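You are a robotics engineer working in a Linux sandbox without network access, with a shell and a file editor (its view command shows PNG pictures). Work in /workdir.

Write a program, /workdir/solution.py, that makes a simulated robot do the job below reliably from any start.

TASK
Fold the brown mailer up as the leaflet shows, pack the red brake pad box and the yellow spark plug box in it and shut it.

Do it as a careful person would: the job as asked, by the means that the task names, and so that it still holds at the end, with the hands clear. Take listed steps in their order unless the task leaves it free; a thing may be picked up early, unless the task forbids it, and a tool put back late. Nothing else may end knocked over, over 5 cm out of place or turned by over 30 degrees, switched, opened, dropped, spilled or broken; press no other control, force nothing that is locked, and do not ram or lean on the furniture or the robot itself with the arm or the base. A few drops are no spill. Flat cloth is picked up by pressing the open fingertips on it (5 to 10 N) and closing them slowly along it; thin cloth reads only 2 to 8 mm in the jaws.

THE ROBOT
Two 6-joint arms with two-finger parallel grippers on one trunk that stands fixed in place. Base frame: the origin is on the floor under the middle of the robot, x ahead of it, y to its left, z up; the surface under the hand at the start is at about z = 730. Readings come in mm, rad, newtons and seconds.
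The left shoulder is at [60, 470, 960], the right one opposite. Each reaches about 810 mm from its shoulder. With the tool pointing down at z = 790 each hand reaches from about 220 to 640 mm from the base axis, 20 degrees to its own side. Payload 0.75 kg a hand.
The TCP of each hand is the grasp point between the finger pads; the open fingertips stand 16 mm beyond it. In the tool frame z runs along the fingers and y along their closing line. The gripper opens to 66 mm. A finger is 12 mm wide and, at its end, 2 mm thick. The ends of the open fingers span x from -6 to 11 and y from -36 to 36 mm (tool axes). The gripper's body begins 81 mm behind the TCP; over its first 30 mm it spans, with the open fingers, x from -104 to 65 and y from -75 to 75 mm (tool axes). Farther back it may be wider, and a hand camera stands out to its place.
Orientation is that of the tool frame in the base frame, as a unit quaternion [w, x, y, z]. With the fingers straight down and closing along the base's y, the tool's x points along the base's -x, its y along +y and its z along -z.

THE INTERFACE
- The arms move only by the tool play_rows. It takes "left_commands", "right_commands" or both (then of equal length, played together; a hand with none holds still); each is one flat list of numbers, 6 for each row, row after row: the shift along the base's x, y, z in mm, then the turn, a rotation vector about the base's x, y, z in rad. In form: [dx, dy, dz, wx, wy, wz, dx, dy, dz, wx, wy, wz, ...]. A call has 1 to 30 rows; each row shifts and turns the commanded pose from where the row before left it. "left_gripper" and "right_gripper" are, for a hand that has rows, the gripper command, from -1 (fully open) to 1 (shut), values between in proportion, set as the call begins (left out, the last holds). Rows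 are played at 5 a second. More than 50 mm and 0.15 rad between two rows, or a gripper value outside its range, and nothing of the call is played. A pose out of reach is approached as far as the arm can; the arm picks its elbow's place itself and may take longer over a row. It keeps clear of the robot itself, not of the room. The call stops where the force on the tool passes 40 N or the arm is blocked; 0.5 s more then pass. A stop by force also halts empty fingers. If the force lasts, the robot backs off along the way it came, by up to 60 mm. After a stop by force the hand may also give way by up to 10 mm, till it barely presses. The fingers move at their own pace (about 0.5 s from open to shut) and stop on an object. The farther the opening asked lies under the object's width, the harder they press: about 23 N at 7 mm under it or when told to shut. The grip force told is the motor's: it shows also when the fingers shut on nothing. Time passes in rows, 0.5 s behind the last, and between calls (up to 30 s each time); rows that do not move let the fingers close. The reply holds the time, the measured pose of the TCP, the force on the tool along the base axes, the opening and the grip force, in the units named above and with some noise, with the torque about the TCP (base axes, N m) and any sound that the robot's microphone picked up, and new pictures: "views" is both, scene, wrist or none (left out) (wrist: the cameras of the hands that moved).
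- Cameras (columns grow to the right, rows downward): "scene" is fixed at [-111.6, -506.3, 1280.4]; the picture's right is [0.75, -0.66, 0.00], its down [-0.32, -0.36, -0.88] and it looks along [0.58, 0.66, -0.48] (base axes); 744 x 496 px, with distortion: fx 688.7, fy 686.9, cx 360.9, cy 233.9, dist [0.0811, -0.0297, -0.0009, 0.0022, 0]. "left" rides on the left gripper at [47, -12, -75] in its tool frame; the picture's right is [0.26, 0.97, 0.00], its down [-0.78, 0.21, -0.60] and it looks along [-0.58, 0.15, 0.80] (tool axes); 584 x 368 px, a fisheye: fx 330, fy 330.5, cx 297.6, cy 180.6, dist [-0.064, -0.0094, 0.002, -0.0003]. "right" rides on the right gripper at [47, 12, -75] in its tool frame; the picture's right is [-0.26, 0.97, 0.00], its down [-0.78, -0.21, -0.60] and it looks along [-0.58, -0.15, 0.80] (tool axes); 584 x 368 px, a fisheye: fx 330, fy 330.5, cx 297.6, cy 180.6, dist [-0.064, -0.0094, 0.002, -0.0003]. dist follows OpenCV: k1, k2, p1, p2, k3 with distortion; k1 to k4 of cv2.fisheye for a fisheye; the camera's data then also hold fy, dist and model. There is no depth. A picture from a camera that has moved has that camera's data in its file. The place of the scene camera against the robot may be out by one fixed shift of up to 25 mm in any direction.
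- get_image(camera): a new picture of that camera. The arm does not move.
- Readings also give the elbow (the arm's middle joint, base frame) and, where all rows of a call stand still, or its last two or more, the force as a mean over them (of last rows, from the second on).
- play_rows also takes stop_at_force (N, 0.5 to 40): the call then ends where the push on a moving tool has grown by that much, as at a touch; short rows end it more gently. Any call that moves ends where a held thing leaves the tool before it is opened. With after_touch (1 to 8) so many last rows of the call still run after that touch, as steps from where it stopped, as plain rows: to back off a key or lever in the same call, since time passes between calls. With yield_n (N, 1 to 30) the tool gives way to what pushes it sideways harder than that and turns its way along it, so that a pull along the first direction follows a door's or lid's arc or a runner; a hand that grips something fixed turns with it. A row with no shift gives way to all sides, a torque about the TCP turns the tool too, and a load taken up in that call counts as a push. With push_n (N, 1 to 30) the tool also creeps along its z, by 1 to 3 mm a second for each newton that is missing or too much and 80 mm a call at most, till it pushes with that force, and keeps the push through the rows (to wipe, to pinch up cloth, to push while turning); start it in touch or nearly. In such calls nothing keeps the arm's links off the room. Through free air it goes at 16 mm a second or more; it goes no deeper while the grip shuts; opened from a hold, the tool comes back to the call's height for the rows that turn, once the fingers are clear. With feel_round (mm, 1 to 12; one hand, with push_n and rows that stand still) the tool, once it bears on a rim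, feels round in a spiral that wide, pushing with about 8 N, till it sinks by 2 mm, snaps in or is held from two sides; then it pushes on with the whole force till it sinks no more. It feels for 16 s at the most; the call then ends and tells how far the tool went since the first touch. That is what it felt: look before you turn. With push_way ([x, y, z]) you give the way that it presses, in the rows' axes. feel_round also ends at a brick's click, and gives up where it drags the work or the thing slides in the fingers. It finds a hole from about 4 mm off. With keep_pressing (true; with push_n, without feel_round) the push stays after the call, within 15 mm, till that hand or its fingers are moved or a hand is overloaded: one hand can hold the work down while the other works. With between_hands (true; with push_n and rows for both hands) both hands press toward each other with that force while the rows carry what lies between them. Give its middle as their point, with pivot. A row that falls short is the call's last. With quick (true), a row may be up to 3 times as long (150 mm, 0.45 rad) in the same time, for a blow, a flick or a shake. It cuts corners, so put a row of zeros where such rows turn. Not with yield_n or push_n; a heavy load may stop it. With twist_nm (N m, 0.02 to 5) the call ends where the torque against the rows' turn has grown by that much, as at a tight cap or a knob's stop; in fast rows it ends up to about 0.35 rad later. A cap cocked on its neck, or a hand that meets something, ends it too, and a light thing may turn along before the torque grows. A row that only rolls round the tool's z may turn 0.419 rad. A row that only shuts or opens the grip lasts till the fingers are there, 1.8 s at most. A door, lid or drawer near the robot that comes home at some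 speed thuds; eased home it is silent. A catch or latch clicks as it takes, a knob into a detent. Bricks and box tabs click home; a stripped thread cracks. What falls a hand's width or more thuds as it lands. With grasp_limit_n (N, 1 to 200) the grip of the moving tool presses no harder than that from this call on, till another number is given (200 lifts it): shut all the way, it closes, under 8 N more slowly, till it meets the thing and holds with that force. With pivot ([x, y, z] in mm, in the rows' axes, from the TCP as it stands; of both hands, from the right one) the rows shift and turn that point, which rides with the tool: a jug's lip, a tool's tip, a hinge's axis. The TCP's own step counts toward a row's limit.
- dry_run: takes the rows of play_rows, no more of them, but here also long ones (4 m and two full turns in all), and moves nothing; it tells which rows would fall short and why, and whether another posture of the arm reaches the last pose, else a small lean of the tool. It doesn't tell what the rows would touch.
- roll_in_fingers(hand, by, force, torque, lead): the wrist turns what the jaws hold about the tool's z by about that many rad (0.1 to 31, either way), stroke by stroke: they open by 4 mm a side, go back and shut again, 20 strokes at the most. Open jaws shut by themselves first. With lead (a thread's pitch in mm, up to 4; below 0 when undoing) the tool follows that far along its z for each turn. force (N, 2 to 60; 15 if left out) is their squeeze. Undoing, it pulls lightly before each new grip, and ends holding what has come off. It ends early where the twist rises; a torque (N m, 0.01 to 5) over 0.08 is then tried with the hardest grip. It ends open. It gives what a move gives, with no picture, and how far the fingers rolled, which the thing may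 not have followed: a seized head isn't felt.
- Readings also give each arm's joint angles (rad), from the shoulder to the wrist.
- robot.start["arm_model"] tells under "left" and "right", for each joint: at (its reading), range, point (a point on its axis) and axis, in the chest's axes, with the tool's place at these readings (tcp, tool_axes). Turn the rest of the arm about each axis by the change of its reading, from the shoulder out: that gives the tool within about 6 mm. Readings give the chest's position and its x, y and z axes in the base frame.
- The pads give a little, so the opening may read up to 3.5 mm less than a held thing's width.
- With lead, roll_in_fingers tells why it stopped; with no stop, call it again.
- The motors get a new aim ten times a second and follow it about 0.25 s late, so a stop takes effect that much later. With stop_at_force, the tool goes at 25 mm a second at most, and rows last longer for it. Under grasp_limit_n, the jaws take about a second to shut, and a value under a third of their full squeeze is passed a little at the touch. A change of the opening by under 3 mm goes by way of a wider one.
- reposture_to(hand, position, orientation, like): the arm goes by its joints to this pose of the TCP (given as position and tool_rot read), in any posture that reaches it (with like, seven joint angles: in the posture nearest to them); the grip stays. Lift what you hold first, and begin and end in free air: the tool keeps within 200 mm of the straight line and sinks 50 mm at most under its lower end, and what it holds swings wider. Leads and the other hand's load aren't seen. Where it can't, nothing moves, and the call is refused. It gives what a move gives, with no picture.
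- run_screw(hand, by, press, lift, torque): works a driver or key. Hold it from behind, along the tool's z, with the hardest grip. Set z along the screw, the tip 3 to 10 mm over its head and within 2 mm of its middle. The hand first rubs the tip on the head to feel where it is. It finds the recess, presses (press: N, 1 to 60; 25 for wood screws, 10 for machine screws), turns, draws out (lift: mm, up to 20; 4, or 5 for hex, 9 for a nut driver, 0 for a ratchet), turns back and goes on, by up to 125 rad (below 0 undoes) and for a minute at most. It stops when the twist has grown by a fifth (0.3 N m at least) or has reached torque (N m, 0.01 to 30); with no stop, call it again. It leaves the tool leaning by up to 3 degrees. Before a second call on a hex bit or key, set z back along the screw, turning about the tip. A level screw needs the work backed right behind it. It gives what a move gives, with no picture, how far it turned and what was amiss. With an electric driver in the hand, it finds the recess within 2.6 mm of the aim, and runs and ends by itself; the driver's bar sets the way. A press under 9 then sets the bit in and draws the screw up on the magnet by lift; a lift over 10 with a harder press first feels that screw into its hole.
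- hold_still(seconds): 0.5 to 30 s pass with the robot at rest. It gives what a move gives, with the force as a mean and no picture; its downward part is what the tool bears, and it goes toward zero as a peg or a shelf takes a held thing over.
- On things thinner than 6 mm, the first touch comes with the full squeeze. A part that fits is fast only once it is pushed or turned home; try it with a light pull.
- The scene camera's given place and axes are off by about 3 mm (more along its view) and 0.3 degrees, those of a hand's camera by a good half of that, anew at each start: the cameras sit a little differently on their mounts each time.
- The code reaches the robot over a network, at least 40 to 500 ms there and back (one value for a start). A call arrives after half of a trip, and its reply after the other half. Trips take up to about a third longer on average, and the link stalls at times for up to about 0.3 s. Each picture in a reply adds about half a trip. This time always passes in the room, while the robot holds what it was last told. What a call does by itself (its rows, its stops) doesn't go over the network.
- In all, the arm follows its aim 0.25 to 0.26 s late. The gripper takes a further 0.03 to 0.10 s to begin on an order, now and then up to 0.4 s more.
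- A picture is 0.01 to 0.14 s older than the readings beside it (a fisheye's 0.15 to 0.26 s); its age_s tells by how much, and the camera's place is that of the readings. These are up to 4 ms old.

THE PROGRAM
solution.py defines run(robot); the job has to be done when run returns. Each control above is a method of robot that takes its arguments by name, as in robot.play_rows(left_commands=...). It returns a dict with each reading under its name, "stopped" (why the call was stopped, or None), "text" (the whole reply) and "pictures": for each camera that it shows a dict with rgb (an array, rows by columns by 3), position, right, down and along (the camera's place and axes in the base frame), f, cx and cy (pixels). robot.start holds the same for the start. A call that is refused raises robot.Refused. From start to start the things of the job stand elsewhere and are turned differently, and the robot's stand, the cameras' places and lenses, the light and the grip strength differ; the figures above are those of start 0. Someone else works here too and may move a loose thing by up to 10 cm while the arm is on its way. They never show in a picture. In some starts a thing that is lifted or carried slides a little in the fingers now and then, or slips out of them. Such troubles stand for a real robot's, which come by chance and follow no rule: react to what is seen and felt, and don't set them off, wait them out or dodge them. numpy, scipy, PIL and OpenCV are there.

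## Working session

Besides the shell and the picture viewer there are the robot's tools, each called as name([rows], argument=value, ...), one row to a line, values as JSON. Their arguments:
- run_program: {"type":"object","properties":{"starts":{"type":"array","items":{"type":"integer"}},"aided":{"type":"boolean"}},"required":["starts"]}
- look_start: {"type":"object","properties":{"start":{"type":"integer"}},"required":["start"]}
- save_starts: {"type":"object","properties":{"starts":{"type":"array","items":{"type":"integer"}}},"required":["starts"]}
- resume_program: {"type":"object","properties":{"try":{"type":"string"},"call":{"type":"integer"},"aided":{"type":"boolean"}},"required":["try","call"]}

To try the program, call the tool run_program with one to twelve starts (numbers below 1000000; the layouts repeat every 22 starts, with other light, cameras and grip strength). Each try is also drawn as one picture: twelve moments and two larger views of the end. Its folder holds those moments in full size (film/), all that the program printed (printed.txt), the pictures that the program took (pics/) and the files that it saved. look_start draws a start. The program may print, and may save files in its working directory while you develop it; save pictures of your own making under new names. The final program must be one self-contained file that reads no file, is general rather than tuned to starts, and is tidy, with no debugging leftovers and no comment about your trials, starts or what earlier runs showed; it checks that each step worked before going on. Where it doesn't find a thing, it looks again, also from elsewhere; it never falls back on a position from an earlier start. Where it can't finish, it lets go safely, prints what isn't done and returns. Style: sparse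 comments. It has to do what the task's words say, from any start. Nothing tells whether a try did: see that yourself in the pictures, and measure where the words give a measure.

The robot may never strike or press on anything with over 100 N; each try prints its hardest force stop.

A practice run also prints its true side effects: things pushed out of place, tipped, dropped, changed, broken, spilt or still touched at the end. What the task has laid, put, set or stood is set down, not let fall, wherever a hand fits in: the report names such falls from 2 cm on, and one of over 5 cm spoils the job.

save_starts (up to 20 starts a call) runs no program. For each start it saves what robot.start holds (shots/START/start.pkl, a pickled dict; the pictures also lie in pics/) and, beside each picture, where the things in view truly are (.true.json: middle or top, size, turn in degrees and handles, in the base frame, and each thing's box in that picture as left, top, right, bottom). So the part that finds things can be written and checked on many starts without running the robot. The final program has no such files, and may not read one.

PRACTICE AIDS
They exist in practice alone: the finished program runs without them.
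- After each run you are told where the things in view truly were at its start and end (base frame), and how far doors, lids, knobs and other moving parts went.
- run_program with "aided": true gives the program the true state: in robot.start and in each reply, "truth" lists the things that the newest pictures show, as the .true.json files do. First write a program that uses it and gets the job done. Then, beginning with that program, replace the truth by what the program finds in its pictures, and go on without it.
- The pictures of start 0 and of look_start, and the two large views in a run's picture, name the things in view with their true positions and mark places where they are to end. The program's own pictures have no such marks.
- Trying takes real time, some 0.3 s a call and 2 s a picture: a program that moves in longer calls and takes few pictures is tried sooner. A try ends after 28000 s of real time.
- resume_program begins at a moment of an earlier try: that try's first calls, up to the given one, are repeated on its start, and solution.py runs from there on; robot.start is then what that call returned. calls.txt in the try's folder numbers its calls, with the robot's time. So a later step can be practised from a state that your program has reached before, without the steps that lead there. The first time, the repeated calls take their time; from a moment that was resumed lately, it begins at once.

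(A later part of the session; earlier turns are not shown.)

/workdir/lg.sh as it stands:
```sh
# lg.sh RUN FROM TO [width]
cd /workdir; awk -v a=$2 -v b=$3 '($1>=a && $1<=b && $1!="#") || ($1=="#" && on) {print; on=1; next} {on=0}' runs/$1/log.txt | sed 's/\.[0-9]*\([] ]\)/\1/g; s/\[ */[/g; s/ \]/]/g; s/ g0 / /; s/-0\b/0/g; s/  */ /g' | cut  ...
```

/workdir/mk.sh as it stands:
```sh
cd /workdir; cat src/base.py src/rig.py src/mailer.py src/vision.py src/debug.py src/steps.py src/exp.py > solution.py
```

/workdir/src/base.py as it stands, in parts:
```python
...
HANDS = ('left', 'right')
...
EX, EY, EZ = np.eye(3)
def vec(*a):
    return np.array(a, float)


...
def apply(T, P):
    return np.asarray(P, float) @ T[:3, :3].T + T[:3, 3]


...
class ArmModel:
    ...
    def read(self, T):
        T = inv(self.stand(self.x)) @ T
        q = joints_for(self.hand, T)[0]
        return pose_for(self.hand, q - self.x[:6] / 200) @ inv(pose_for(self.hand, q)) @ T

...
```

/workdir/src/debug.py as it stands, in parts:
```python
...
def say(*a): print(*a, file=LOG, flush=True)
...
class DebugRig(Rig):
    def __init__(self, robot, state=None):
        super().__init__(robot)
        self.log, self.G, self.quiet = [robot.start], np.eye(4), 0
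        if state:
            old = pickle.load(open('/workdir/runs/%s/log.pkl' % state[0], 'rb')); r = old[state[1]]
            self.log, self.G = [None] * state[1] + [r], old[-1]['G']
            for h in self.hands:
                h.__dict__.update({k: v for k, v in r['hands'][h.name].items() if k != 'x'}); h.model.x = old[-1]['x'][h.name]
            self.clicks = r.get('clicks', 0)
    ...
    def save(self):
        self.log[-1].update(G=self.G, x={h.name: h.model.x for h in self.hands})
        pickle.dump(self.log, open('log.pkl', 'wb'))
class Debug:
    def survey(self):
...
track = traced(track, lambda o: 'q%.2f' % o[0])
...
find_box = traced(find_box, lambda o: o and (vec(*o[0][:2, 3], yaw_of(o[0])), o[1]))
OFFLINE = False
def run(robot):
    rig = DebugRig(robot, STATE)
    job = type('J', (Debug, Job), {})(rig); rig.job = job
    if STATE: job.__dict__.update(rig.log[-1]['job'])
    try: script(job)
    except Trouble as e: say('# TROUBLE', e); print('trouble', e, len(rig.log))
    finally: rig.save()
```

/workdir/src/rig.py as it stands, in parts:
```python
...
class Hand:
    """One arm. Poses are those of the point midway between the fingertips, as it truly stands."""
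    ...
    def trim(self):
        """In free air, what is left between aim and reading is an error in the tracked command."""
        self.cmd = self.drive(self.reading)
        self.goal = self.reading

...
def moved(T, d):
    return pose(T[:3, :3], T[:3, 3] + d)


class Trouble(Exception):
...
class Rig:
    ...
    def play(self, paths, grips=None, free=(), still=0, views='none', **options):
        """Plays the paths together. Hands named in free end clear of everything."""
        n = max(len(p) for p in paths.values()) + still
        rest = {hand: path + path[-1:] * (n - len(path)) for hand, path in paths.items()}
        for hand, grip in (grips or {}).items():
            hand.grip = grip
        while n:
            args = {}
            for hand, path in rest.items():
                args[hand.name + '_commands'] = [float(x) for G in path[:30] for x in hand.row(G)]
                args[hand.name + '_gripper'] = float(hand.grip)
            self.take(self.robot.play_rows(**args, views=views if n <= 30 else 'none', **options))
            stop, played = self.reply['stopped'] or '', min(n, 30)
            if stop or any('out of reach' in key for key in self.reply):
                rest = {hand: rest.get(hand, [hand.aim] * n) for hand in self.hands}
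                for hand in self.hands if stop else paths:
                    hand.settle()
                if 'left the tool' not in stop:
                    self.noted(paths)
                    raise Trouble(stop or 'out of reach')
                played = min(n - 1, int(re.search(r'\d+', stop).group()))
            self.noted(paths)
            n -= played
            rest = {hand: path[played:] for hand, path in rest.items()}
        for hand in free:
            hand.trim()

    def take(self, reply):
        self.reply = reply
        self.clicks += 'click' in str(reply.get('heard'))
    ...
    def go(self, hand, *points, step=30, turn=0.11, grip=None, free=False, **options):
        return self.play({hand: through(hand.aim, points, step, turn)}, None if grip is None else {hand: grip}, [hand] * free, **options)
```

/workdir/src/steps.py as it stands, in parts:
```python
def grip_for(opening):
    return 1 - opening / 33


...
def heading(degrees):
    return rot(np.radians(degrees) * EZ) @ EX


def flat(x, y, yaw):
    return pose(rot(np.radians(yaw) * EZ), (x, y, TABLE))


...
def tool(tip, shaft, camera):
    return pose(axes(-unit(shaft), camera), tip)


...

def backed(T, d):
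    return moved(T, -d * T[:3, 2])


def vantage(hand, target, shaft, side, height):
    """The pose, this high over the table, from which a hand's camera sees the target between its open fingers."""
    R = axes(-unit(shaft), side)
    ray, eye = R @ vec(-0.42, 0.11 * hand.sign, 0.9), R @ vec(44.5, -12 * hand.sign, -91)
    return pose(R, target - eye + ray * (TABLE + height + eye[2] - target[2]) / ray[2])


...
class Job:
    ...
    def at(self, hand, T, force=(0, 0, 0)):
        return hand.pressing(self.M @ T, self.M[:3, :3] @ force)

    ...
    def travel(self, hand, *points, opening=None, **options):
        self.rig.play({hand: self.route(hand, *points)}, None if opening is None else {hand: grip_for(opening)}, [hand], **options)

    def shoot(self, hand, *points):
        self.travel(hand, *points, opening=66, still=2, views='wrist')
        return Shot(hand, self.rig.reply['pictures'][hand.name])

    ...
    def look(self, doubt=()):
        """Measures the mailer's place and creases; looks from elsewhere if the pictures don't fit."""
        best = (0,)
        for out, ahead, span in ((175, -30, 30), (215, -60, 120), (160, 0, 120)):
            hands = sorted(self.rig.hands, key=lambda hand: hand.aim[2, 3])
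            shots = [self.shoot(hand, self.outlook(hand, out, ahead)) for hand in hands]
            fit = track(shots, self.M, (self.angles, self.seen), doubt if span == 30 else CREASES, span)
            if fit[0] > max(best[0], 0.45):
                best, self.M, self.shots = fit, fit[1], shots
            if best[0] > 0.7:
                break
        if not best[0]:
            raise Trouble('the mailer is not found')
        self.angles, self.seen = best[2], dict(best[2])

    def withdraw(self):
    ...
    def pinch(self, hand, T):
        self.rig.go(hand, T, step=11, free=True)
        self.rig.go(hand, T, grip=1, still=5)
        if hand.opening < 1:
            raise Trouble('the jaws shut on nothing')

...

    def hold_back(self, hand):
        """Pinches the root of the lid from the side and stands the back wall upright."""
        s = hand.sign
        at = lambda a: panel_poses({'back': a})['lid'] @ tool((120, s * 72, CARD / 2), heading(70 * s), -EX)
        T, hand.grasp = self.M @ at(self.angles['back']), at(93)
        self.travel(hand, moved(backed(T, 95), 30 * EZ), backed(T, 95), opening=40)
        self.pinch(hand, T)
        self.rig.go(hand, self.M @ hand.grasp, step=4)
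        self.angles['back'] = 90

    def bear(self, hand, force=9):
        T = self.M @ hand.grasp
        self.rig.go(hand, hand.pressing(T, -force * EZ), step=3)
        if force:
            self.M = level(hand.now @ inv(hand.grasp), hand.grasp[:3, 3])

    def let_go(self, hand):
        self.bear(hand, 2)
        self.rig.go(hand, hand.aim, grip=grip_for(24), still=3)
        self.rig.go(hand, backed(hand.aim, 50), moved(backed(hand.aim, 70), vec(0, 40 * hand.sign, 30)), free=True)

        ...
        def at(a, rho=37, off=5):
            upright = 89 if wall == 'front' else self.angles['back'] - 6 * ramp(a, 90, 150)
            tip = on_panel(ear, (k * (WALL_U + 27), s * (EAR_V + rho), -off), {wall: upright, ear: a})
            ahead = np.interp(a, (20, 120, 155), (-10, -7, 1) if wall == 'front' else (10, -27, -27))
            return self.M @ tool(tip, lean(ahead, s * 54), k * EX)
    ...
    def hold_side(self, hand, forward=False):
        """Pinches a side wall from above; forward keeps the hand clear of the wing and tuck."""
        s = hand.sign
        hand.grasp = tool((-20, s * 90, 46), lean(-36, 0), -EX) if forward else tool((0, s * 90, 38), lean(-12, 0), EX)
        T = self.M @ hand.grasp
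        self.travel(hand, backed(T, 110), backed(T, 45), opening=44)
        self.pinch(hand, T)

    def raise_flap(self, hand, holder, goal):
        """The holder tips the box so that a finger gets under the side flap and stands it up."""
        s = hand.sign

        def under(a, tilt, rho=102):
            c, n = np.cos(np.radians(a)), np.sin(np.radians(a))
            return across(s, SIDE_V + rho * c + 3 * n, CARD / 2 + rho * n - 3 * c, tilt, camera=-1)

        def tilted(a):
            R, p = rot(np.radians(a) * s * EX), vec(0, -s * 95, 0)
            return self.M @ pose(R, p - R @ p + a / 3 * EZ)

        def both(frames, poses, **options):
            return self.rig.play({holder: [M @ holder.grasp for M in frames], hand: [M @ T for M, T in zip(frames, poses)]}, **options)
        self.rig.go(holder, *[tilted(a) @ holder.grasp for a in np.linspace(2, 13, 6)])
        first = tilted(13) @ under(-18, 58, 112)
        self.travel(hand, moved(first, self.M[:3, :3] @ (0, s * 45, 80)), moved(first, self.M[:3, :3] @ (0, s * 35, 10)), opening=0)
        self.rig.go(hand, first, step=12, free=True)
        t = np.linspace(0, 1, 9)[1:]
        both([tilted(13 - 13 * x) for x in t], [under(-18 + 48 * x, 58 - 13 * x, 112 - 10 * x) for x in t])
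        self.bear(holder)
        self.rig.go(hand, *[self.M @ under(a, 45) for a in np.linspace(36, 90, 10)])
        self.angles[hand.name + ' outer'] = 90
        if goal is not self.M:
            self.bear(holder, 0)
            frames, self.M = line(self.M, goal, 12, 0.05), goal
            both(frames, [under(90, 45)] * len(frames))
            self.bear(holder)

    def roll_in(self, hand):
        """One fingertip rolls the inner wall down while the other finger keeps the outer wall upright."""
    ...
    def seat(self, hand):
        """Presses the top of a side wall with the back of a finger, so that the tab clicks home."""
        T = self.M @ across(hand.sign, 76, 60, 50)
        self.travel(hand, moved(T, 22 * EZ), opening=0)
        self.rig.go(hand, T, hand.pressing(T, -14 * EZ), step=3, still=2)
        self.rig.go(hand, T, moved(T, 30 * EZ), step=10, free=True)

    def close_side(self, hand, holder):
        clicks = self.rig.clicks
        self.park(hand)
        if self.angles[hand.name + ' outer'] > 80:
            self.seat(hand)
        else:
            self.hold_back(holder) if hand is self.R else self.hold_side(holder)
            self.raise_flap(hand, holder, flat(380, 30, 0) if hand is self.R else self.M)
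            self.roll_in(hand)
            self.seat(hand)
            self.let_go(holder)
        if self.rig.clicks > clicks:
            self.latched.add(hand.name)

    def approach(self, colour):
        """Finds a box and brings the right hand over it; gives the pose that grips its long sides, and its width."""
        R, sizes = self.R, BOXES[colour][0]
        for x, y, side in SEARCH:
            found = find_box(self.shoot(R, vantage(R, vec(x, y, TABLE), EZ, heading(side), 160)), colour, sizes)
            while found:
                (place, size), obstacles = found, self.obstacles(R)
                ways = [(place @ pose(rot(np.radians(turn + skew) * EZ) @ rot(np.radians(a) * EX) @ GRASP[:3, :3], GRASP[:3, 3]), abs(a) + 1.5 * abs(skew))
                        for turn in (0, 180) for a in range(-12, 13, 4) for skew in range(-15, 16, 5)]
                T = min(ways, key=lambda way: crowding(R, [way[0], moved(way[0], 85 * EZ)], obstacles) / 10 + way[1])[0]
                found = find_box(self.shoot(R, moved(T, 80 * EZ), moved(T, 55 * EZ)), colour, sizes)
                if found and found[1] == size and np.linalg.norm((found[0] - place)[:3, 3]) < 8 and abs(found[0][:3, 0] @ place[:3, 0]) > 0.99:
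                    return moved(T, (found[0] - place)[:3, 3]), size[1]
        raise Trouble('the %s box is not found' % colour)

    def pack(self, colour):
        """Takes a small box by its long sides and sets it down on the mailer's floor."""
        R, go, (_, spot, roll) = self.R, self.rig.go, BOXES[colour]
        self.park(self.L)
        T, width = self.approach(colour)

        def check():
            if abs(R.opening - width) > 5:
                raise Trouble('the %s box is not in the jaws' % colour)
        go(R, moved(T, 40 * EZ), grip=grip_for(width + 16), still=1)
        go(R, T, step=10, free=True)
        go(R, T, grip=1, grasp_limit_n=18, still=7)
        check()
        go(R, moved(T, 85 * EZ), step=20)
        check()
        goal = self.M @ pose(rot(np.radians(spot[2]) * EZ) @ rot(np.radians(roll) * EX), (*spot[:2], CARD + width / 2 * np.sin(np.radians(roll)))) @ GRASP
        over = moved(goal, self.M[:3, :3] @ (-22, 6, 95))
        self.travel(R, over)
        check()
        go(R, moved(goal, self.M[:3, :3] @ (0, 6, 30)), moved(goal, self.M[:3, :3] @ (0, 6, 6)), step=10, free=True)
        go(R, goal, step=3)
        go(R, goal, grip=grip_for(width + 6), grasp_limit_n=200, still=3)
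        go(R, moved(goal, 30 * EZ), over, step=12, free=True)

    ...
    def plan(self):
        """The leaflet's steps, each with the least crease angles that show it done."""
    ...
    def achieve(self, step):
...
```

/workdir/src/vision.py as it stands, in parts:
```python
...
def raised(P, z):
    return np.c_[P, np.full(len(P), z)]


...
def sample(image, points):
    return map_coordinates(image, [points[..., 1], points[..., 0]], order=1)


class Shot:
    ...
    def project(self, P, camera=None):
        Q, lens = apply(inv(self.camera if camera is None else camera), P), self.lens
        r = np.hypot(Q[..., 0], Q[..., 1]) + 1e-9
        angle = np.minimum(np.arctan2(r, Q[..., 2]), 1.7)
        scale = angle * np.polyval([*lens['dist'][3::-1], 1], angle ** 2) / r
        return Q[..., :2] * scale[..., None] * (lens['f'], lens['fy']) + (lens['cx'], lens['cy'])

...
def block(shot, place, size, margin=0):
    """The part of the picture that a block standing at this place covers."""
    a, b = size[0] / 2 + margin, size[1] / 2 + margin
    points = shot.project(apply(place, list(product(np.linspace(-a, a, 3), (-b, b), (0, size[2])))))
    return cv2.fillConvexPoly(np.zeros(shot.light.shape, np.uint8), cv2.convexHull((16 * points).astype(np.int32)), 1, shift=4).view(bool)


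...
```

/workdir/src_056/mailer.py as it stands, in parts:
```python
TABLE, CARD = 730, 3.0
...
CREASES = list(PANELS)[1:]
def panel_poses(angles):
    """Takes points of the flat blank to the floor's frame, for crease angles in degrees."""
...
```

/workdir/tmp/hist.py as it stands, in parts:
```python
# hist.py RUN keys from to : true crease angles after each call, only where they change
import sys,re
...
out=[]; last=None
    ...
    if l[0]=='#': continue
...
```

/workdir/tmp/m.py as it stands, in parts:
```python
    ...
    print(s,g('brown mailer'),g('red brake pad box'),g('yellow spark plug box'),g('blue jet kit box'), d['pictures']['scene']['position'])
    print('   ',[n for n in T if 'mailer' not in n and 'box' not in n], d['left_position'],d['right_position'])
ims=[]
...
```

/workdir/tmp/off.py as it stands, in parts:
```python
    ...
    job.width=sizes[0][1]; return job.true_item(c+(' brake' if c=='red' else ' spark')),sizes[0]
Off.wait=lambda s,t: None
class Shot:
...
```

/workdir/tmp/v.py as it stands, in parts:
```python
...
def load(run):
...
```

View /workdir/runs/057_start2/film.png

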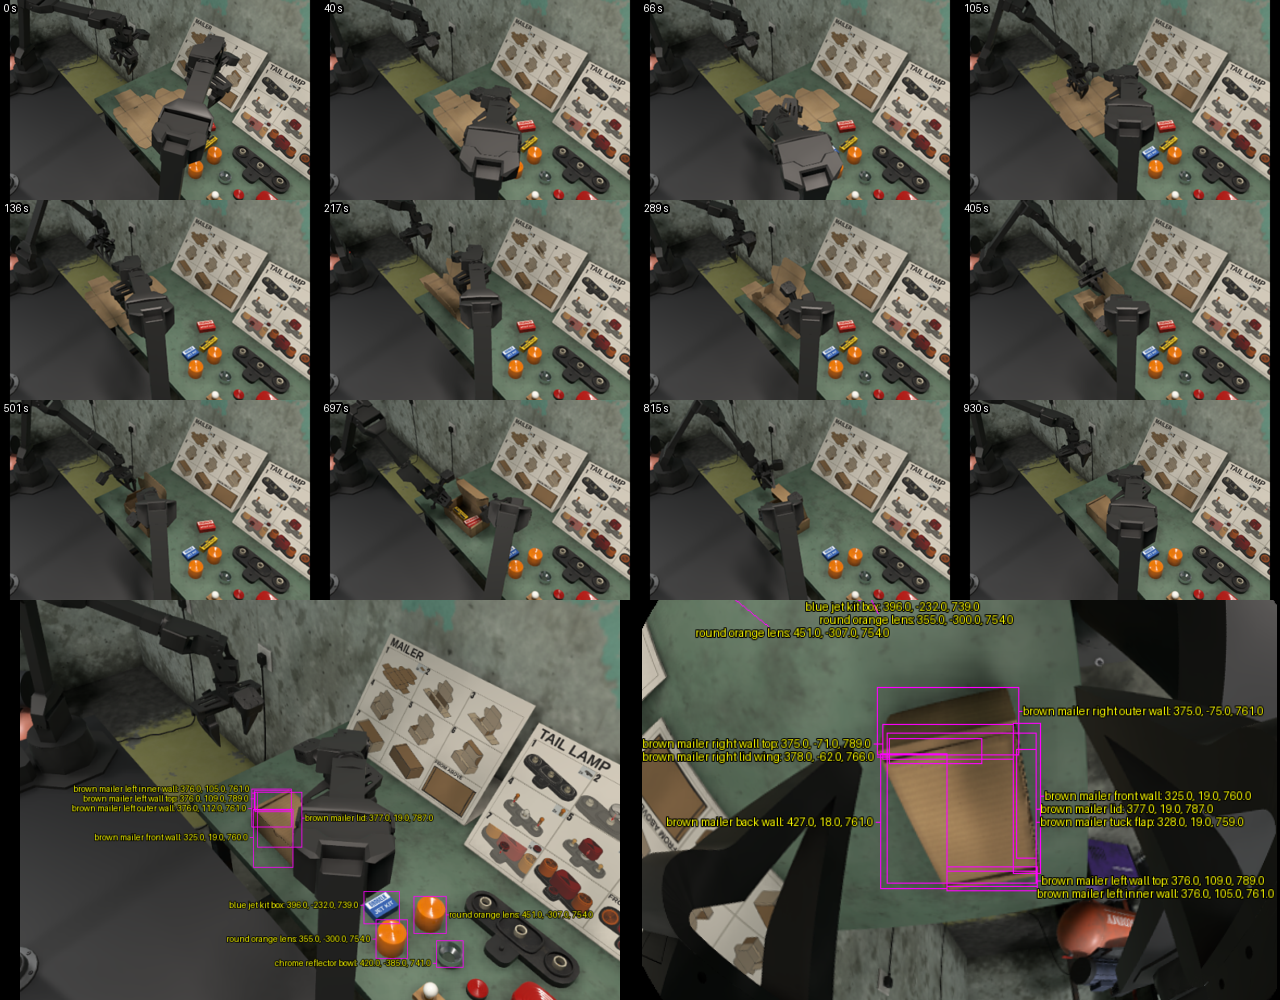

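```bash
cd /workdir
python3 - <<'E'
s=open('src/steps.py').read()
def rep(a,b):
    global s
    assert s.count(a)==1,a
    s=s.replace(a,b)
def between(a,b,new):
    global s
    i,j=s.index(a),s.index(b); s=s[:i]+new+s[j:]
between('    def hold_back(','    def bear(','''    def hold_back(self, hand):
        """Pinches the root of the lid from the side."""
        T = self.M @ lid_root(hand, self.angles['back'], 0)
        self.travel(hand, moved(backed(T, 95), 30 * EZ), backed(T, 95), opening=40)
        self.pinch(hand, T)

    def set_back(self, hand, back, lid, force=0):
        hand.grasp = lid_root(hand, back, lid)
        self.rig.go(hand, self.at(hand, hand.grasp, -force * EZ), step=4, turn=0.05)
        self.angles['back'] = back

''')
rep('''def backed(T, d):''','''def lid_root(hand, back, lid):
    return panel_poses({'back': back, 'lid': lid})['lid'] @ tool((120, hand.sign * 72, CARD / 2), heading(70 * hand.sign), -EX)


def backed(T, d):''')
rep('''            self.hold_back(holder) if hand is self.R else self.hold_side(holder)
            self.raise_flap(hand, holder, flat(380, 30, 0) if hand is self.R else self.M)
            self.roll_in(hand)
            self.seat(hand)
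            self.let_go(holder)
''','''            self.roll_first(hand, holder) if hand is self.R else self.roll_second(hand, holder)
            self.let_go(holder)
''')
rep('''    def close_side(''','''    def roll_first(self, hand, holder):
        """The holder keeps the wings out of the rising flap's way, and the back wall upright while the flap is rolled in."""
        self.hold_back(holder)
        self.set_back(holder, 82, -2)
        self.raise_flap(hand, holder, flat(380, 30, 0))
        self.set_back(holder, 92, -6, 9)
        self.roll_in(hand)
        self.seat(hand)
        self.set_back(holder, 89, -14, 2)

    def roll_second(self, hand, holder):
        self.hold_side(holder)
        self.raise_flap(hand, holder, self.M)
        self.roll_in(hand)
        self.seat(hand)

    def close_side(''')
rep('''        self.rig.go(hand, *[self.M @ under(a, 45) for a in np.linspace(36, 90, 10)])
''','''        self.rig.go(hand, *[self.M @ under(a, 45) for a in np.linspace(36, 90, 10)], free=True)
''')
rep('''            fit = track(shots, self.M, (self.angles, self.seen), doubt if span == 30 else CREASES, span)
            if fit[0] > max(best[0], 0.45):
                best, self.M, self.shots = fit, fit[1], shots
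            if best[0] > 0.7:
                break
        if not best[0]:
            raise Trouble('the mailer is not found')
        self.angles, self.seen = best[2], dict(best[2])
''','''            for names, span in ((doubt, 30), (CREASES, 120)):
                if best[0] < 0.84:
                    fit = track(shots, self.M, (self.angles, self.seen), names, span)
                    if fit[0] > best[0] + 0.02:
                        best, self.M, self.shots = fit, fit[1], shots
            if best[0] > 0.75:
                break
        if len(best) == 1:
            raise Trouble('the mailer is not found')
        self.angles, self.seen = best[2], dict(best[2])
''')
rep('''        best = (0,)
        for out, ahead, span in ((175, -30, 30), (215, -60, 120), (160, 0, 120)):''','''        best = (0.45,)
        for out, ahead in ((175, -30), (215, -60), (160, 0)):''')
rep('''            found = find_box(self.shoot(R, vantage(R, vec(x, y, TABLE), EZ, heading(side), 160)), colour, sizes)
            while found:
                (place, size), obstacles = found, self.obstacles(R)
''','''            shot = self.shoot(R, vantage(R, vec(x, y, TABLE), EZ, heading(side), 160))
            found = find_box(shot, colour, sizes)
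            while found:
                place, size = found
                obstacles = np.vstack([self.obstacles(R), neighbours(shot, place, size)])
''')
open('src/steps.py','w').write(s)

s=open('src/vision.py').read()
s+='''

def neighbours(shot, place, size):
    """Points round a box where the picture leaves room for a tall thing."""
    other = (shot.lit & ~shot.table & ~block(shot, place, size, 4)).astype(np.float32)
    grid = np.array(list(product(range(-70, 71, 7), repeat=2)))
    low, high = (apply(place, raised(grid, z)) for z in (5, 42))
    return high[sample(other, shot.project(low)) * sample(other, shot.project(high)) > 0.9]
'''
open('src/vision.py','w').write(s)

s=open('src/rig.py').read()
rep('''        for hand in free:
            hand.trim()
''','''        for hand in free:
            if np.linalg.norm((hand.now - hand.aim)[:3, 3]) > 14:
                raise Trouble('the %s hand is held up' % hand.name)
            hand.trim()
''')
open('src/rig.py','w').write(s)

s=open('src/debug.py').read()
rep('''    rig = DebugRig(robot, STATE)
''','''    global STATE, FIRST
    if STATES:
        key = lambda r: np.r_[r['left_position'], r['right_position']]
        index = lambda run: pickle.load(open('/workdir/runs/%s/index.pkl' % run, 'rb'))
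        *STATE, FIRST = min(STATES, key=lambda s: np.abs(index(s[0])[s[1]] - key(robot.start)).sum())
        print('resumed', STATE, np.abs(index(STATE[0])[STATE[1]] - key(robot.start)).max().round(1))
    rig = DebugRig(robot, STATE)
''')
rep('''        pickle.dump(self.log, open('log.pkl', 'wb'))''','''        pickle.dump(self.log, open('log.pkl', 'wb'))
        pickle.dump([r and np.r_[r['left_position'], r['right_position']] for r in self.log], open('index.pkl', 'wb'))''')
open('src/debug.py','w').write(s)
import pickle,numpy as np,glob
for d in glob.glob('runs/057_*'):
    log=pickle.load(open(d+'/log.pkl','rb')); pickle.dump([r and np.r_[r['left_position'], r['right_position']] for r in log], open(d+'/index.pkl', 'wb'))
    # free-move lag statistics
E
cat > src/exp.py <<'E'


STATE, STATES = None, []
FIRST, LAST_STEP = 0, 99
def script(j):
    for k, step in enumerate(j.plan()):
        if FIRST <= k <= LAST_STEP:
            say('# STEP', k, step.name)
            if OFFLINE: step.action(); j.look()
            elif not j.achieve(step): raise Trouble(step.name + ' not done')
E
cat > st.sh <<'E'
# st.sh RUN... : call number at which each step begins
cd /workdir; for r in "$@"; do echo -n "$r "; awk '$1!="#"{n=$1} $2=="STEP"{printf "%s@%s ", $3, n}' runs/$r/log.txt; echo; done
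E
cat > sm.sh <<'E'
# sm.sh RUN... : the looks of each step on one line
cd /workdir; for r in "$@"; do echo "== $r"; awk '$1!="#"{n=$1} $1=="#"{if($2=="STEP") printf "\n%s@%s:", $3, n; else printf " %s", $0}' runs/$r/log.txt | sed 's/# track //g; s/# //g; s/  */ /g; s/\[ /[/g; s/err\[-\?0\.[0-9]* -\?0\.[0-9]* -\?0\.[0-9]* *\]//g; s/array//g; s/\.[0-9]*\([] ,]\)/\1/g' | sed 's/q0 /q /g' | cut -c1-${W:-330}; echo; done
E
sh st.sh 057_start1 057_start10 057_start17 057_start2
cat > tmp/lag.py <<'E'
exec(open('/workdir/tmp/v.py').read())
for run in sys.argv[1].split(','):
    log=load(run); out=[]
    for i,r in enumerate(log):
        if r and 'hands' in r and not r['stopped']:
            for n in HANDS:
                h=Hand(n,r); h.model.x=r['hands'][n]['x']; d=np.linalg.norm((h.now-r['hands'][n]['aim'])[:3,3])
                p=log[i-1]
                if d>8 and p and 'hands' in p and not np.allclose(p['hands'][n]['aim'],r['hands'][n]['aim']): out.append('%d %s %s %.0f'%(i,r['where'],n[0],d))
    print(run,'; '.join(out))
E
python3 tmp/lag.py 057_start2,056_start6,056_start13
```

```text
057_start1 0@ 1@26 2@57 3@76 4@98 5@120 
057_start10 0@ 1@26 2@57 3@68 4@90 5@112 
057_start17 0@ 1@26 2@57 3@68 4@90 5@112 
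057_start2 0@ 1@26 2@54 3@65 4@87 5@109 6@150 7@193 8@207 9@223 10@257 11@282 12@306 13@321 
057_start2 29 press l 13; 30 drag l 9; 71 bear r 22; 93 bear l 18; 96 fold_ear r 9; 119 bear l 25; 123 bear l 26; 130 roll_in r 9; 134 roll_in l 25; 138 roll_in r 30; 143 seat r 33; 145 bear l 8; 159 bear r 17; 163 bear r 17; 173 roll_in r 16; 178 roll_in r 15; 181 roll_in l 27; 186 seat l 33; 212 pack r 12; 214 pack r 16; 215 pack r 12; 216 pack r 12; 218 pack r 8; 228 bear l 18; 241 fold_wing r 10; 242 fold_wing r 13; 243 fold_wing r 13; 244 fold_wing r 9; 262 bear r 19; 267 fold_wing l 11; 268 fold_wing l 9; 269 fold_wing l 10; 287 bear r 22; 292 crease_lid l 8; 296 crease_lid l 8; 316 shut l 13; 325 press r 20; 327 square_up l 15
056_start6 29 press l 10; 30 drag l 8; 63 bear r 25; 74 bear r 11; 85 bear l 13; 111 bear l 24; 115 bear l 27; 123 roll_in l 26; 128 roll_in r 32; 133 seat r 37; 135 bear l 8; 149 bear r 17; 153 bear r 17; 159 roll_in l 9; 160 roll_in l 9; 162 roll_in r 16; 166 roll_in l 37; 171 seat l 29; 214 bear l 17; 227 fold_wing r 10; 228 fold_wing r 12; 229 fold_wing r 9; 230 fold_wing r 9; 248 bear r 21; 253 fold_wing l 10; 254 fold_wing l 10; 255 fold_wing l 8; 273 bear r 24; 302 shut l 10; 311 press r 21; 313 square_up l 11
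056_start13 29 press l 11; 30 drag l 10; 63 bear r 25; 74 bear r 9; 85 bear l 13; 111 bear l 26; 115 bear l 29; 120 roll_in r 8; 121 roll_in r 15; 123 roll_in l 28; 127 roll_in l 27; 129 roll_in r 30; 134 seat r 32; 150 bear r 19; 154 bear r 19; 164 roll_in r 18; 166 roll_in r 18; 169 roll_in l 28; 174 seat l 31; 217 bear l 17; 230 fold_wing r 10; 231 fold_wing r 11; 232 fold_wing r 13; 233 fold_wing r 12; 234 fold_wing r 12; 251 bear r 24; 256 fold_wing l 10; 257 fold_wing l 11; 258 fold_wing l 9; 267 bear r 9; 276 bear r 23; 281 crease_lid l 9; 285 crease_lid l 10; 286 crease_lid l 9; 306 shut l 11; 315 press r 19; 317 square_up l 14
```

```bash
cd /workdir && sh lg.sh 057_start2 194 220 170; sh lg.sh 057_start2 27 34; sh lg.sh 057_start1 27 56 120 | grep "drag\|# M"; sh lg.sh 057_start2 35 42 120 | grep "drag\|# M"
```

```text
194 park l [-29 264 190] d[1 0 1] F[9 -3 0] o66 
195 approach r [19 -322 160] d[2 -1 1] F[8 6 -1] o66 
# find_box (array([547.5, -170 , 154]), (70, 46, 22))
196 approach r [181 -190 68] d[-1 1 4] F[-3 -4 3] o66 
# find_box (array([547.8, -170.5, 152]), (70, 46, 22))
197 pack r [183 -192 51] d[1 0 2] F[0 0 4] o62 
198 pack r [183 -192 8] d[1 -1 -1] F[-7 -6 5] o62 
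199 pack r [183 -192 7] d[0 0 -1] F[4 4 1] o49 g16 
200 pack r [180 -192 87] d[-2 0 -6] F[1 1 -7] o49 g15 
201 pack r [-17 -37 110] d[1 -1 1] F[-5 -13 -1] o49 g15 
202 pack r [2 -34 22] d[-2 2 2] F[0 1 3] o49 g15 
203 pack r [5 -41 13] d[1 0 -2] F[6 15 -4] o49 g14 
204 pack r [5 -43 13] d[2 -1 -2] F[5 13 -5] o52 M371,29,731 -2 t0
205 pack r [-18 -36 104] d[-1 -1 -6] F[0 1 -6] o52 
206 look r [-31 -175 191] d[1 0 2] F[7 8 0] o66 
207 look l [-26 175 189] d[-1 1 -1] F[-7 5 -1] o66 
# track q0.92
# M [372 30 -1] err[0 0 0] F=85/85 B=90/91
# STEP 8 yellow box
208 park l [-29 261 190] d[1 -3 1] F[9 -4 0] o66 
209 approach r [16 -324 160] d[0 -3 0] F[9 6 -1] o66 
# find_box (array([485., -242., 4]), (86, 24, 22))
210 approach r [119 -267 64] d[0 3 1] F[0 1 4] o66 
# find_box (array([485.9, -243.2, 3]), (86, 24, 22))
211 pack r [119 -270 48] d[0 0 -1] F[0 1 4] o39 
212 pack r [124 -264 18] d[4 6 9] F[-4 -1 14] o39 
213 pack r [122 -268 9] d[2 3 1] F[2 3 14] o23 g16 
214 pack r [113 -276 81] d[-6 -6 -13] F[0 0 -8] o23 g16 
215 pack r [-44 -53 145] d[-3 -6 -10] F[-3 -9 -1] o23 g16 
216 pack r [-29 23 102] d[1 -10 -7] F[-5 -11 2] o23 g16 
217 pack r [-11 36 20] d[-3 4 0] F[-4 -7 3] o23 g16 
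218 pack r [-9 35 19] d[-2 6 5] F[6 15 0] o23 g16 M371,27,731 -1 t0
219 pack r [-5 34 19] d[0 4 5] F[5 12 -1] o30 M369,26,731 0 t0 B=90 lid=-2
220 pack r [-26 37 104] d[0 -1 -5] F[2 2 -5] o30 M369,25,731 1 t0
27 press l [35 38 31] d[1 -2 3] F[3 -3 3] o60 
28 press l [33 38 8] d[-1 -1 -2] F[-1 1 3] o60 
29 press l [34 39 2] d[3 -7 10] F[3 -5 13] o60 
30 drag l [25 55 2] d[7 -3 5] F[3 -2 0] o60 M330,186,732 -5 t0
31 unpress l [25 53 11] d[3 -1 -1] F[7 -4 -6] o60 
32 unpress l [22 56 110] d[1 2 -2] F[0 0 -5] o60 
33 look l [-46 187 189] d[-2 -1 -1] F[7 -3 0] o66 
34 look r [-38 -218 192] d[-1 0 2] F[-5 -11 -2] o66 
# track q0.91
# M [331 186 -4] err[0 0 0] 
30 drag l [28 39 2] d[3 -5 5] F[-1 0 -1] o60 M358,173,732 30 t0
# M [357 171 30] err[0 0 0] 
# M [324 195 0] err[0 0 0] 
38 drag l [34 34 3] d[5 -2 6] F[2 0 -1] o60 M320,210,732 -5 t0
# M [321 210 -4] err[0 0 0] 
```

```bash
cd /workdir && python3 - <<'E'
s=open('src/steps.py').read()
def rep(a,b):
    global s
    assert s.count(a)==1,a
    s=s.replace(a,b)
rep("if abs(R.opening - width) > 5:","if not width - 5 < R.opening < width + 11:")
rep("grip=grip_for(width + 6), grasp_limit_n=200","grip=grip_for(R.opening + 7), grasp_limit_n=200")
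open('src/steps.py','w').write(s)
E
sed -i "s/^STATE, STATES = .*/STATE, STATES = None, [('057_start1', 120, 5), ('057_start10', 112, 5), ('057_start17', 112, 5)]/; s/^FIRST, LAST_STEP = .*/FIRST, LAST_STEP = 0, 8/" src/exp.py; sh mk.sh; sed -i 's/^Off.wait=/neighbours=lambda *a: np.zeros((0,3))\nOff.wait=/' tmp/off.py; python3 tmp/off.py 17
```

```text
fold_ear<1025 [l d405/left_wing 4 @17 x1] [r d405/right_wing 4 @17 x1]
both<1062 [r d405/tuck -9 @17 x1]
roll_in<1099 [r eye/right_wing 1 @17 x1]
seat<1100 [r eye/right_wing 4 @17 x1]
roll_in<1106 [hands rail/rail 18 @17 x1]
pack<1317 [r rail/lid 0 @17 x1]
time 475
```

resume_program(try="057_start1", call=120, aided=true)

```text
start 1: the program ran to its end; ended at 704 s after 114 calls; force stops 0; side effects: none; picture: runs/058_start1/film.png
truly, at the start (base frame, mm): brown mailer middle [354.0, 38.0, 731.0], turned -57.0 degrees; red brake pad box middle [487.0, -222.0, 741.0], turned 158.0 degrees; brown mailer inside top [358.0, 41.0, 733.0], turned -57.0 degrees; yellow spark plug box middle [564.0, -140.0, 741.0], turned -109.0 degrees; brown mailer left outer wall middle [288.0, 141.0, 731.0], turned to -0.0 degrees (shut 90.0, open 0.0); round orange lens middle [405.0, -300.0, 754.0], turned -90.0 degrees; brown mailer left back ear middle [359.0, 176.0, 731.0], turned to 0.0 degrees (shut 90.0, open 0.0); round orange lens middle [305.0, -300.0, 754.0], turned -90.0 degrees; brown mailer left wall top middle [270.0, 168.0, 731.0], turned to -0.0 degrees (shut 90.0, open 0.0); brown mailer back wall middle [422.0, 82.0, 731.0], turned to -0.0 degrees (shut 90.0, open 0.0); brown mailer left front ear middle [227.0, 90.0, 731.0], turned to -0.0 degrees (shut 90.0, open 0.0); blue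 jet kit box middle [323.0, -163.0, 739.0], turned -121.0 degrees; brown mailer left inner wall middle [253.0, 195.0, 731.0], turned to -0.0 degrees (shut 90.0, open 0.0); brown mailer front wall middle [287.0, -5.0, 731.0], turned to 0.0 degrees (shut 90.0, open 0.0); brown mailer left lid wing middle [432.0, 212.0, 731.0], turned to 0.0 degrees (shut 90.0, open 0.0); brown mailer lid middle [488.0, 125.0, 731.0], turned to -0.0 degrees (shut 90.0, open 0.0)
truly, at the end (base frame, mm): brown mailer middle [367.0, 39.0, 731.0], turned -94.0 degrees; red brake pad box middle [366.0, -2.0, 744.0], turned -94.0 degrees; brown mailer inside top [371.0, 39.0, 733.0], turned -94.0 degrees; yellow spark plug box middle [366.0, 69.0, 744.0], turned -5.0 degrees; brown mailer right lid wing middle [417.0, -68.0, 840.0], turned to -1.2 degrees (shut 90.0, open 0.0); brown mailer left lid wing middle [432.0, 138.0, 840.0], turned to -0.8 degrees (shut 90.0, open 0.0); brown mailer left wall top middle [374.0, 129.0, 789.0], turned to 94.7 degrees (shut 90.0, open 0.0); brown mailer right wall top middle [361.0, -51.0, 789.0], turned to 92.6 degrees (shut 90.0, open 0.0); brown mailer left front ear middle [342.0, 131.0, 761.0], turned to 89.4 degrees (shut 90.0, open 0.0); brown mailer tuck flap middle [429.0, 35.0, 914.0], turned to 0.0 degrees (shut 90.0, open 0.0); brown mailer left outer wall middle [374.0, 133.0, 761.0], turned to 89.5 degrees (shut 90.0, open 0.0); brown mailer right front ear middle [329.0, -48.0, 761.0], turned to 89.4 degrees (shut 90.0, open 0.0); brown mailer right outer wall middle [361.0, -54.0, 761.0], turned to 89.5 degrees (shut 90.0, open 0.0); brown mailer left inner wall middle [374.0, 126.0, 761.0], turned to 84.6 degrees (shut 90.0, open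 0.0); brown mailer right inner wall middle [361.0, -47.0, 761.0], turned to 86.7 degrees (shut 90.0, open 0.0); blue jet kit box middle [323.0, -163.0, 739.0], turned -121.0 degrees
truly, parts that move: brown mailer left outer wall turns from 90 (shut) to 0 (open) degrees: -0 at the start, -0.1 to 90.5 on the way, 89.5 at the end; brown mailer left back ear turns from 90 (shut) to 0 (open) degrees: 0 at the start, -15.8 to 152.9 on the way, 89.4 at the end; brown mailer left wall top turns from 90 (shut) to 0 (open) degrees: -0 at the start, -0 to 97.8 on the way, 94.7 at the end; brown mailer back wall turns from 90 (shut) to 0 (open) degrees: -0 at the start, -0 to 141.6 on the way, 87.9 at the end; brown mailer left front ear turns from 90 (shut) to 0 (open) degrees: -0 at the start, -14.5 to 161.4 on the way, 89.4 at the end; brown mailer left inner wall turns from 90 (shut) to 0 (open) degrees: -0 at the start, -0 to 109.4 on the way, 84.6 at the end; brown mailer front wall turns from 90 (shut) to 0 (open) degrees: 0 at the start, 0 to 140.6 on the way, 84.7 at the end; brown mailer left lid wing turns from 90 (shut) to 0 (open) degrees: 0 at the start, -0.8 to 0.1 on the way, -0.8 at the end
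resumed ['057_start1', 120] 0.3
```

resume_program(try="057_start17", call=112, aided=true)

```text
start 17: the program ran to its end; ended at 616 s after 94 calls; force stops 1, the hardest at 49 N; side effects: none; picture: runs/059_start17/film.png
truly, at the start (base frame, mm): brown mailer middle [315.0, 51.0, 731.0], turned -73.0 degrees; red brake pad box middle [520.0, -258.0, 741.0], turned 105.0 degrees; brown mailer inside top [318.0, 52.0, 733.0], turned -73.0 degrees; yellow spark plug box middle [386.0, -218.0, 741.0], turned -84.0 degrees; round orange lens middle [405.0, -300.0, 754.0], turned -90.0 degrees; round orange lens middle [305.0, -300.0, 754.0], turned -90.0 degrees; chrome reflector bowl middle [370.0, -385.0, 741.0], turned -90.0 degrees; large white bulb middle [280.0, -417.0, 757.0], turned -90.0 degrees; brown mailer front wall middle [238.0, 28.0, 731.0], turned to 0.0 degrees (shut 90.0, open 0.0); red reflector button middle [360.0, -457.0, 737.0], turned -90.0 degrees; blue jet kit box middle [268.0, -165.0, 739.0], turned -87.0 degrees; brown mailer right inner wall middle [369.0, -127.0, 731.0], turned to -0.0 degrees (shut 90.0, open 0.0); black lamp housing middle [485.0, -435.0, 744.0], turned -90.0 degrees; brown mailer back wall middle [392.0, 75.0, 731.0], turned to -0.0 degrees (shut 90.0, open 0.0); brown mailer right front ear middle [272.0, -79.0, 731.0], turned to -0.0 degrees (shut 90.0, open 0.0); small orange bulb middle [280.0, -465.0, 754.0], turned -90.0 degrees
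truly, at the end (base frame, mm): brown mailer middle [368.0, 48.0, 732.0], turned -94.0 degrees; red brake pad box middle [520.0, -258.0, 741.0], turned 105.0 degrees; brown mailer inside top [372.0, 47.0, 733.0], turned -94.0 degrees; yellow spark plug box middle [386.0, -218.0, 741.0], turned -84.0 degrees; brown mailer left lid wing middle [426.0, 147.0, 840.0], turned to -1.0 degrees (shut 90.0, open 0.0); brown mailer right lid wing middle [412.0, -59.0, 840.0], turned to -1.2 degrees (shut 90.0, open 0.0); brown mailer left wall top middle [375.0, 138.0, 789.0], turned to 95.0 degrees (shut 90.0, open 0.0); brown mailer right wall top middle [362.0, -42.0, 790.0], turned to 90.2 degrees (shut 90.0, open 0.0); brown mailer tuck flap middle [418.0, 44.0, 915.0], turned to -0.0 degrees (shut 90.0, open 0.0); brown mailer left front ear middle [343.0, 140.0, 761.0], turned to 89.4 degrees (shut 90.0, open 0.0); brown mailer left outer wall middle [375.0, 141.0, 761.0], turned to 89.5 degrees (shut 90.0, open 0.0); brown mailer left inner wall middle [374.0, 134.0, 761.0], turned to 84.3 degrees (shut 90.0, open 0.0); brown mailer right front ear middle [331.0, -40.0, 761.0], turned to 89.4 degrees (shut 90.0, open 0.0); brown mailer right outer wall middle [362.0, -46.0, 761.0], turned to 89.5 degrees (shut 90.0, open 0.0); brown mailer right inner wall middle [362.0, -39.0, 761.0], turned to 89.1 degrees (shut 90.0, open 0.0); blue jet kit box middle [268.0, -165.0, 739.0], turned -87.0 degrees
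truly, parts that move: brown mailer front wall turns from 90 (shut) to 0 (open) degrees: 0 at the start, 0 to 140.1 on the way, 85.2 at the end; brown mailer right inner wall turns from 90 (shut) to 0 (open) degrees: -0 at the start, -0.1 to 109.8 on the way, 89.1 at the end; brown mailer back wall turns from 90 (shut) to 0 (open) degrees: -0 at the start, -0 to 140.1 on the way, 91 at the end; brown mailer right front ear turns from 90 (shut) to 0 (open) degrees: -0 at the start, -11.5 to 152.1 on the way, 89.4 at the end; brown mailer right wall top turns from 90 (shut) to 0 (open) degrees: -0 at the start, -0 to 97.2 on the way, 90.2 at the end; brown mailer right outer wall turns from 90 (shut) to 0 (open) degrees: -0 at the start, -0 to 90.4 on the way, 89.5 at the end; brown mailer left front ear turns from 90 (shut) to 0 (open) degrees: -0 at the start, -14.2 to 159.4 on the way, 89.4 at the end; brown mailer left outer wall turns from 90 (shut) to 0 (open) degrees: -0 at the start, -0.3 to 90.4 on the way, 89.5 at the end
resumed ['057_start17', 112] 0.3
left side wall: stopped in row 2 (left hand): the force on the tool passed its limit at 49 N (the readings are from after the stop); the commanded pose is now the measured one
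trouble left side wall not done 207
```

```bash
cd /workdir; ls runs | tail -3
```

```text
057_start2
058_start1
059_start17
```

```bash
cd /workdir && for r in 056_start6 057_start1 057_start2 058_start1 059_start17; do echo $r; ls -l --time-style=+%H:%M:%S -tr runs/$r | awk 'NR>1{print $6,$7}' | sed -n '1p;2p;$p' | tr '\n' ' '; ls -l --time-style=+%H:%M:%S -tr runs/$r/c*.png | awk '{print $6,$7}' | sed 's/runs.*\///' | awk 'NR%9==1' | tr '\n' ' '; echo; done; uptime; sh sm.sh 058_start1 059_start17; for r in 058_start1 059_start17; do python3 tmp/hist.py $r B,F,ro,rt,ri,rw,lid,lo,lt,li,lw 110 210 | cut -c1-1700; done
```

```text
056_start6
00:00:00 film.png 00:00:00 calls.txt 00:33:07 film 00:01:55 c2_left.png 00:02:51 c11_left.png 00:03:46 c21_right.png 00:07:15 c56_left.png 00:18:23 c178_right.png 00:20:41 c208_right.png 00:30:42 c307_right.png 
057_start1
00:00:00 film.png 00:00:00 calls.txt 01:50:02 index.pkl 00:54:16 c2_left.png 00:55:12 c11_left.png 00:56:11 c21_right.png 00:59:31 c56_left.png 01:06:27 c120_left.png 
057_start2
00:00:00 film.png 00:00:00 calls.txt 01:50:02 index.pkl 00:54:15 c2_left.png 00:55:10 c11_left.png 00:56:07 c21_right.png 00:59:05 c53_left.png 01:09:24 c150_left.png 01:15:05 c222_right.png 01:24:34 c321_right.png 
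058_start1
00:00:00 film.png 00:00:00 calls.txt 02:22:26 film 02:13:46 c162_right.png 02:20:14 c221_right.png 
059_start17
00:00:00 film.png 00:00:00 calls.txt 02:41:52 film 02:37:22 c154_right.png 
 02:43:04 up 11:17,  0 users,  load average: 0.00, 0.00, 0.00
== 058_start1

5@: q M [374 38 -4]  F=84/84 B=90/91 lfe=86/94 ro=90/90 rt=90/92 ri=90/88
6@163: q M [372 39 -4]  F=86/86 B=90/91 lo=89/90 lt=90/95 li=90/84
7@204: find_box (([486 , -222, 68 ]), (70, 46, 22)) find_box (([485, -223 , 68 ]), (70, 46, 22)) q M [371 38 -3]  F=86/86 B=90/91
8@218: find_box (([563, -142 , 160 ]), (86, 24, 22)) find_box (([562, -141 , 161 ]), (86, 24, 22)) q M [367 38 -4 ]  F=85/85 B=86/88

== 059_start17

5@: q M [369 40 -4]  F=84/83 B=90/91 lfe=86/94 ro=91/90 rt=90/89 ri=90/90
6@155: q M [368 39 -4]  F=85/85 B=90/91 lo=89/90 lt=90/84 li=90/96 q M [368 42 -4]  F=85/85 B=90/91 lo=90/90 lt=90/95 li=90/84 q M [368 45 -4]  F=86/85 B=90/91 lo=89/90 lt=90/95 li=90/84 TROUBLE left side wall not done

058_start1 | park 121:li=1 | hold_back 122:B=66 123:F=84 | set_back 125:B=78,lid=2 | raise_fla 126:lo=10 | both 129:lo=1,ri=9,ro=23,rt=10 | bear 130:B=83,lid=1 | raise_fla 131:B=81,ri=6,ro=81,rt=7 | bear 132:B=78,lid=-0,lo=2,ri=4,ro=82,rt=5 | both 133:lid=1,ro=84 | bear 134:B=83,lid=-0 | set_back 135:B=92,lid=-3,lo=1,ri=3,rt=4,rw=-2 | roll_in 136:rt=5 137:ri=2,ro=90,rt=3,rw=-4 138:ri=6,rt=8 139:ri=33,rt=54 140:ri=32,ro=84,rt=67,rw=-2 141:ri=30,ro=86,rt=74 142:ri=23,ro=90,rt=87 143:ri=30,ro=89,rt=92 144:ri=44,rt=94 145:F=85,ri=52,rt=95 146:ri=63 147:ri=66 148:ri=110,rt=70 150:ri=106,rt=74 151:ri=104 152:rt=75 | seat 153:ri=103,rt=76 155:ri=88,rt=91,CLICK | set_back 157:lid=-6,lo=3 | let_go 159:lid=-1,lo=1 | hold_side 167:ri=89 | both 171:li=9,lo=24,lt=10,ro=90 | raise_fla 173:li=6,lo=83,lt=7 | bear 174:lo=84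 | both 175:lo=86 | bear 176:li=4,lt=5 | roll_in 178:lo=90 179:li=8,lt=10 180:li=11,lt=82 181:lo=87,lt=90 182:li=19,lo=89,lt=88 183:li=24,lt=93 184:li=33,lt=95 185:li=45,lt=97 186:li=48,lo=90,lt=98 187:F=86,li=60,ri=88,rt=92 188:li=82,lt=83 189:li=92,lt=76 190:li=109,lt=71 192:li=99,lt=82,ri=87,rt=93,CLICK 193:li=98 | seat 197:li=84,lt=95
059_start17 | park 113:li=1 | hold_back 114:B=66 115:F=84 | set_back 117:B=79 | raise_fla 118:lo=7 | both 121:lo=1,ri=8,ro=26,rt=9 | bear 122:B=84 | raise_fla 123:B=81,ri=6,ro=83,rt=7 | bear 124:B=77,ri=4,ro=84,rt=5 | both 125:B=79,ro=85 | bear 126:B=83,lid=-1,ro=84,rt=4 | set_back 127:B=93,lid=-3,ri=2,ro=82,rt=3,rw=-3 | roll_in 128:ri=5,rt=6 129:ri=3,ro=88 130:lw=1,ri=5,ro=90,rt=7 131:B=92,ri=20,rt=67,rw=-2 132:ri=17,ro=86,rt=80 133:lid=-2,ri=15,rt=85 134:ro=88,rt=91 135:ri=35,rt=93 136:ri=47,rt=94 137:ri=59,ro=89,rt=97 138:ri=65,rt=94 139:ri=67 140:ri=110,ro=90,rt=70 142:ri=99,rt=81,CLICK 143:ri=98 | seat 147:ri=91,rt=88 | set_back 149:lid=-5 | let_go 151:lid=-1,lw=-1 | both 163:li=10,lo=22,lt=11 | raise_fla 165:li=6,lo=81,lt=7,rt=89 | bear 166:li=5,lo=84,lt=6 | both 167:lo=85 | roll_in 169:li=4,lo=88,lt=4 170:li=5,lo=90,lt=6 171:li=9,lt=11 172:li=11,lt=80 173:lo=85,lt=89 174:li=17,lo=90,lt=86 175:li=35,lo=90,lt=82 176:li=39,lt=93 177:li=48 178:li=61,lt=96 179:li=63,lo=88,lt=90 180:F=85,li=66,lo=89,lt=95 181:li=110,lt=71,ri=90,rt=90 183:li=96,lt=84,CLICK 184:rt=91,STOP | withdraw 187:ri=89,rt=90 | seat 194:li=84,lt=95
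```

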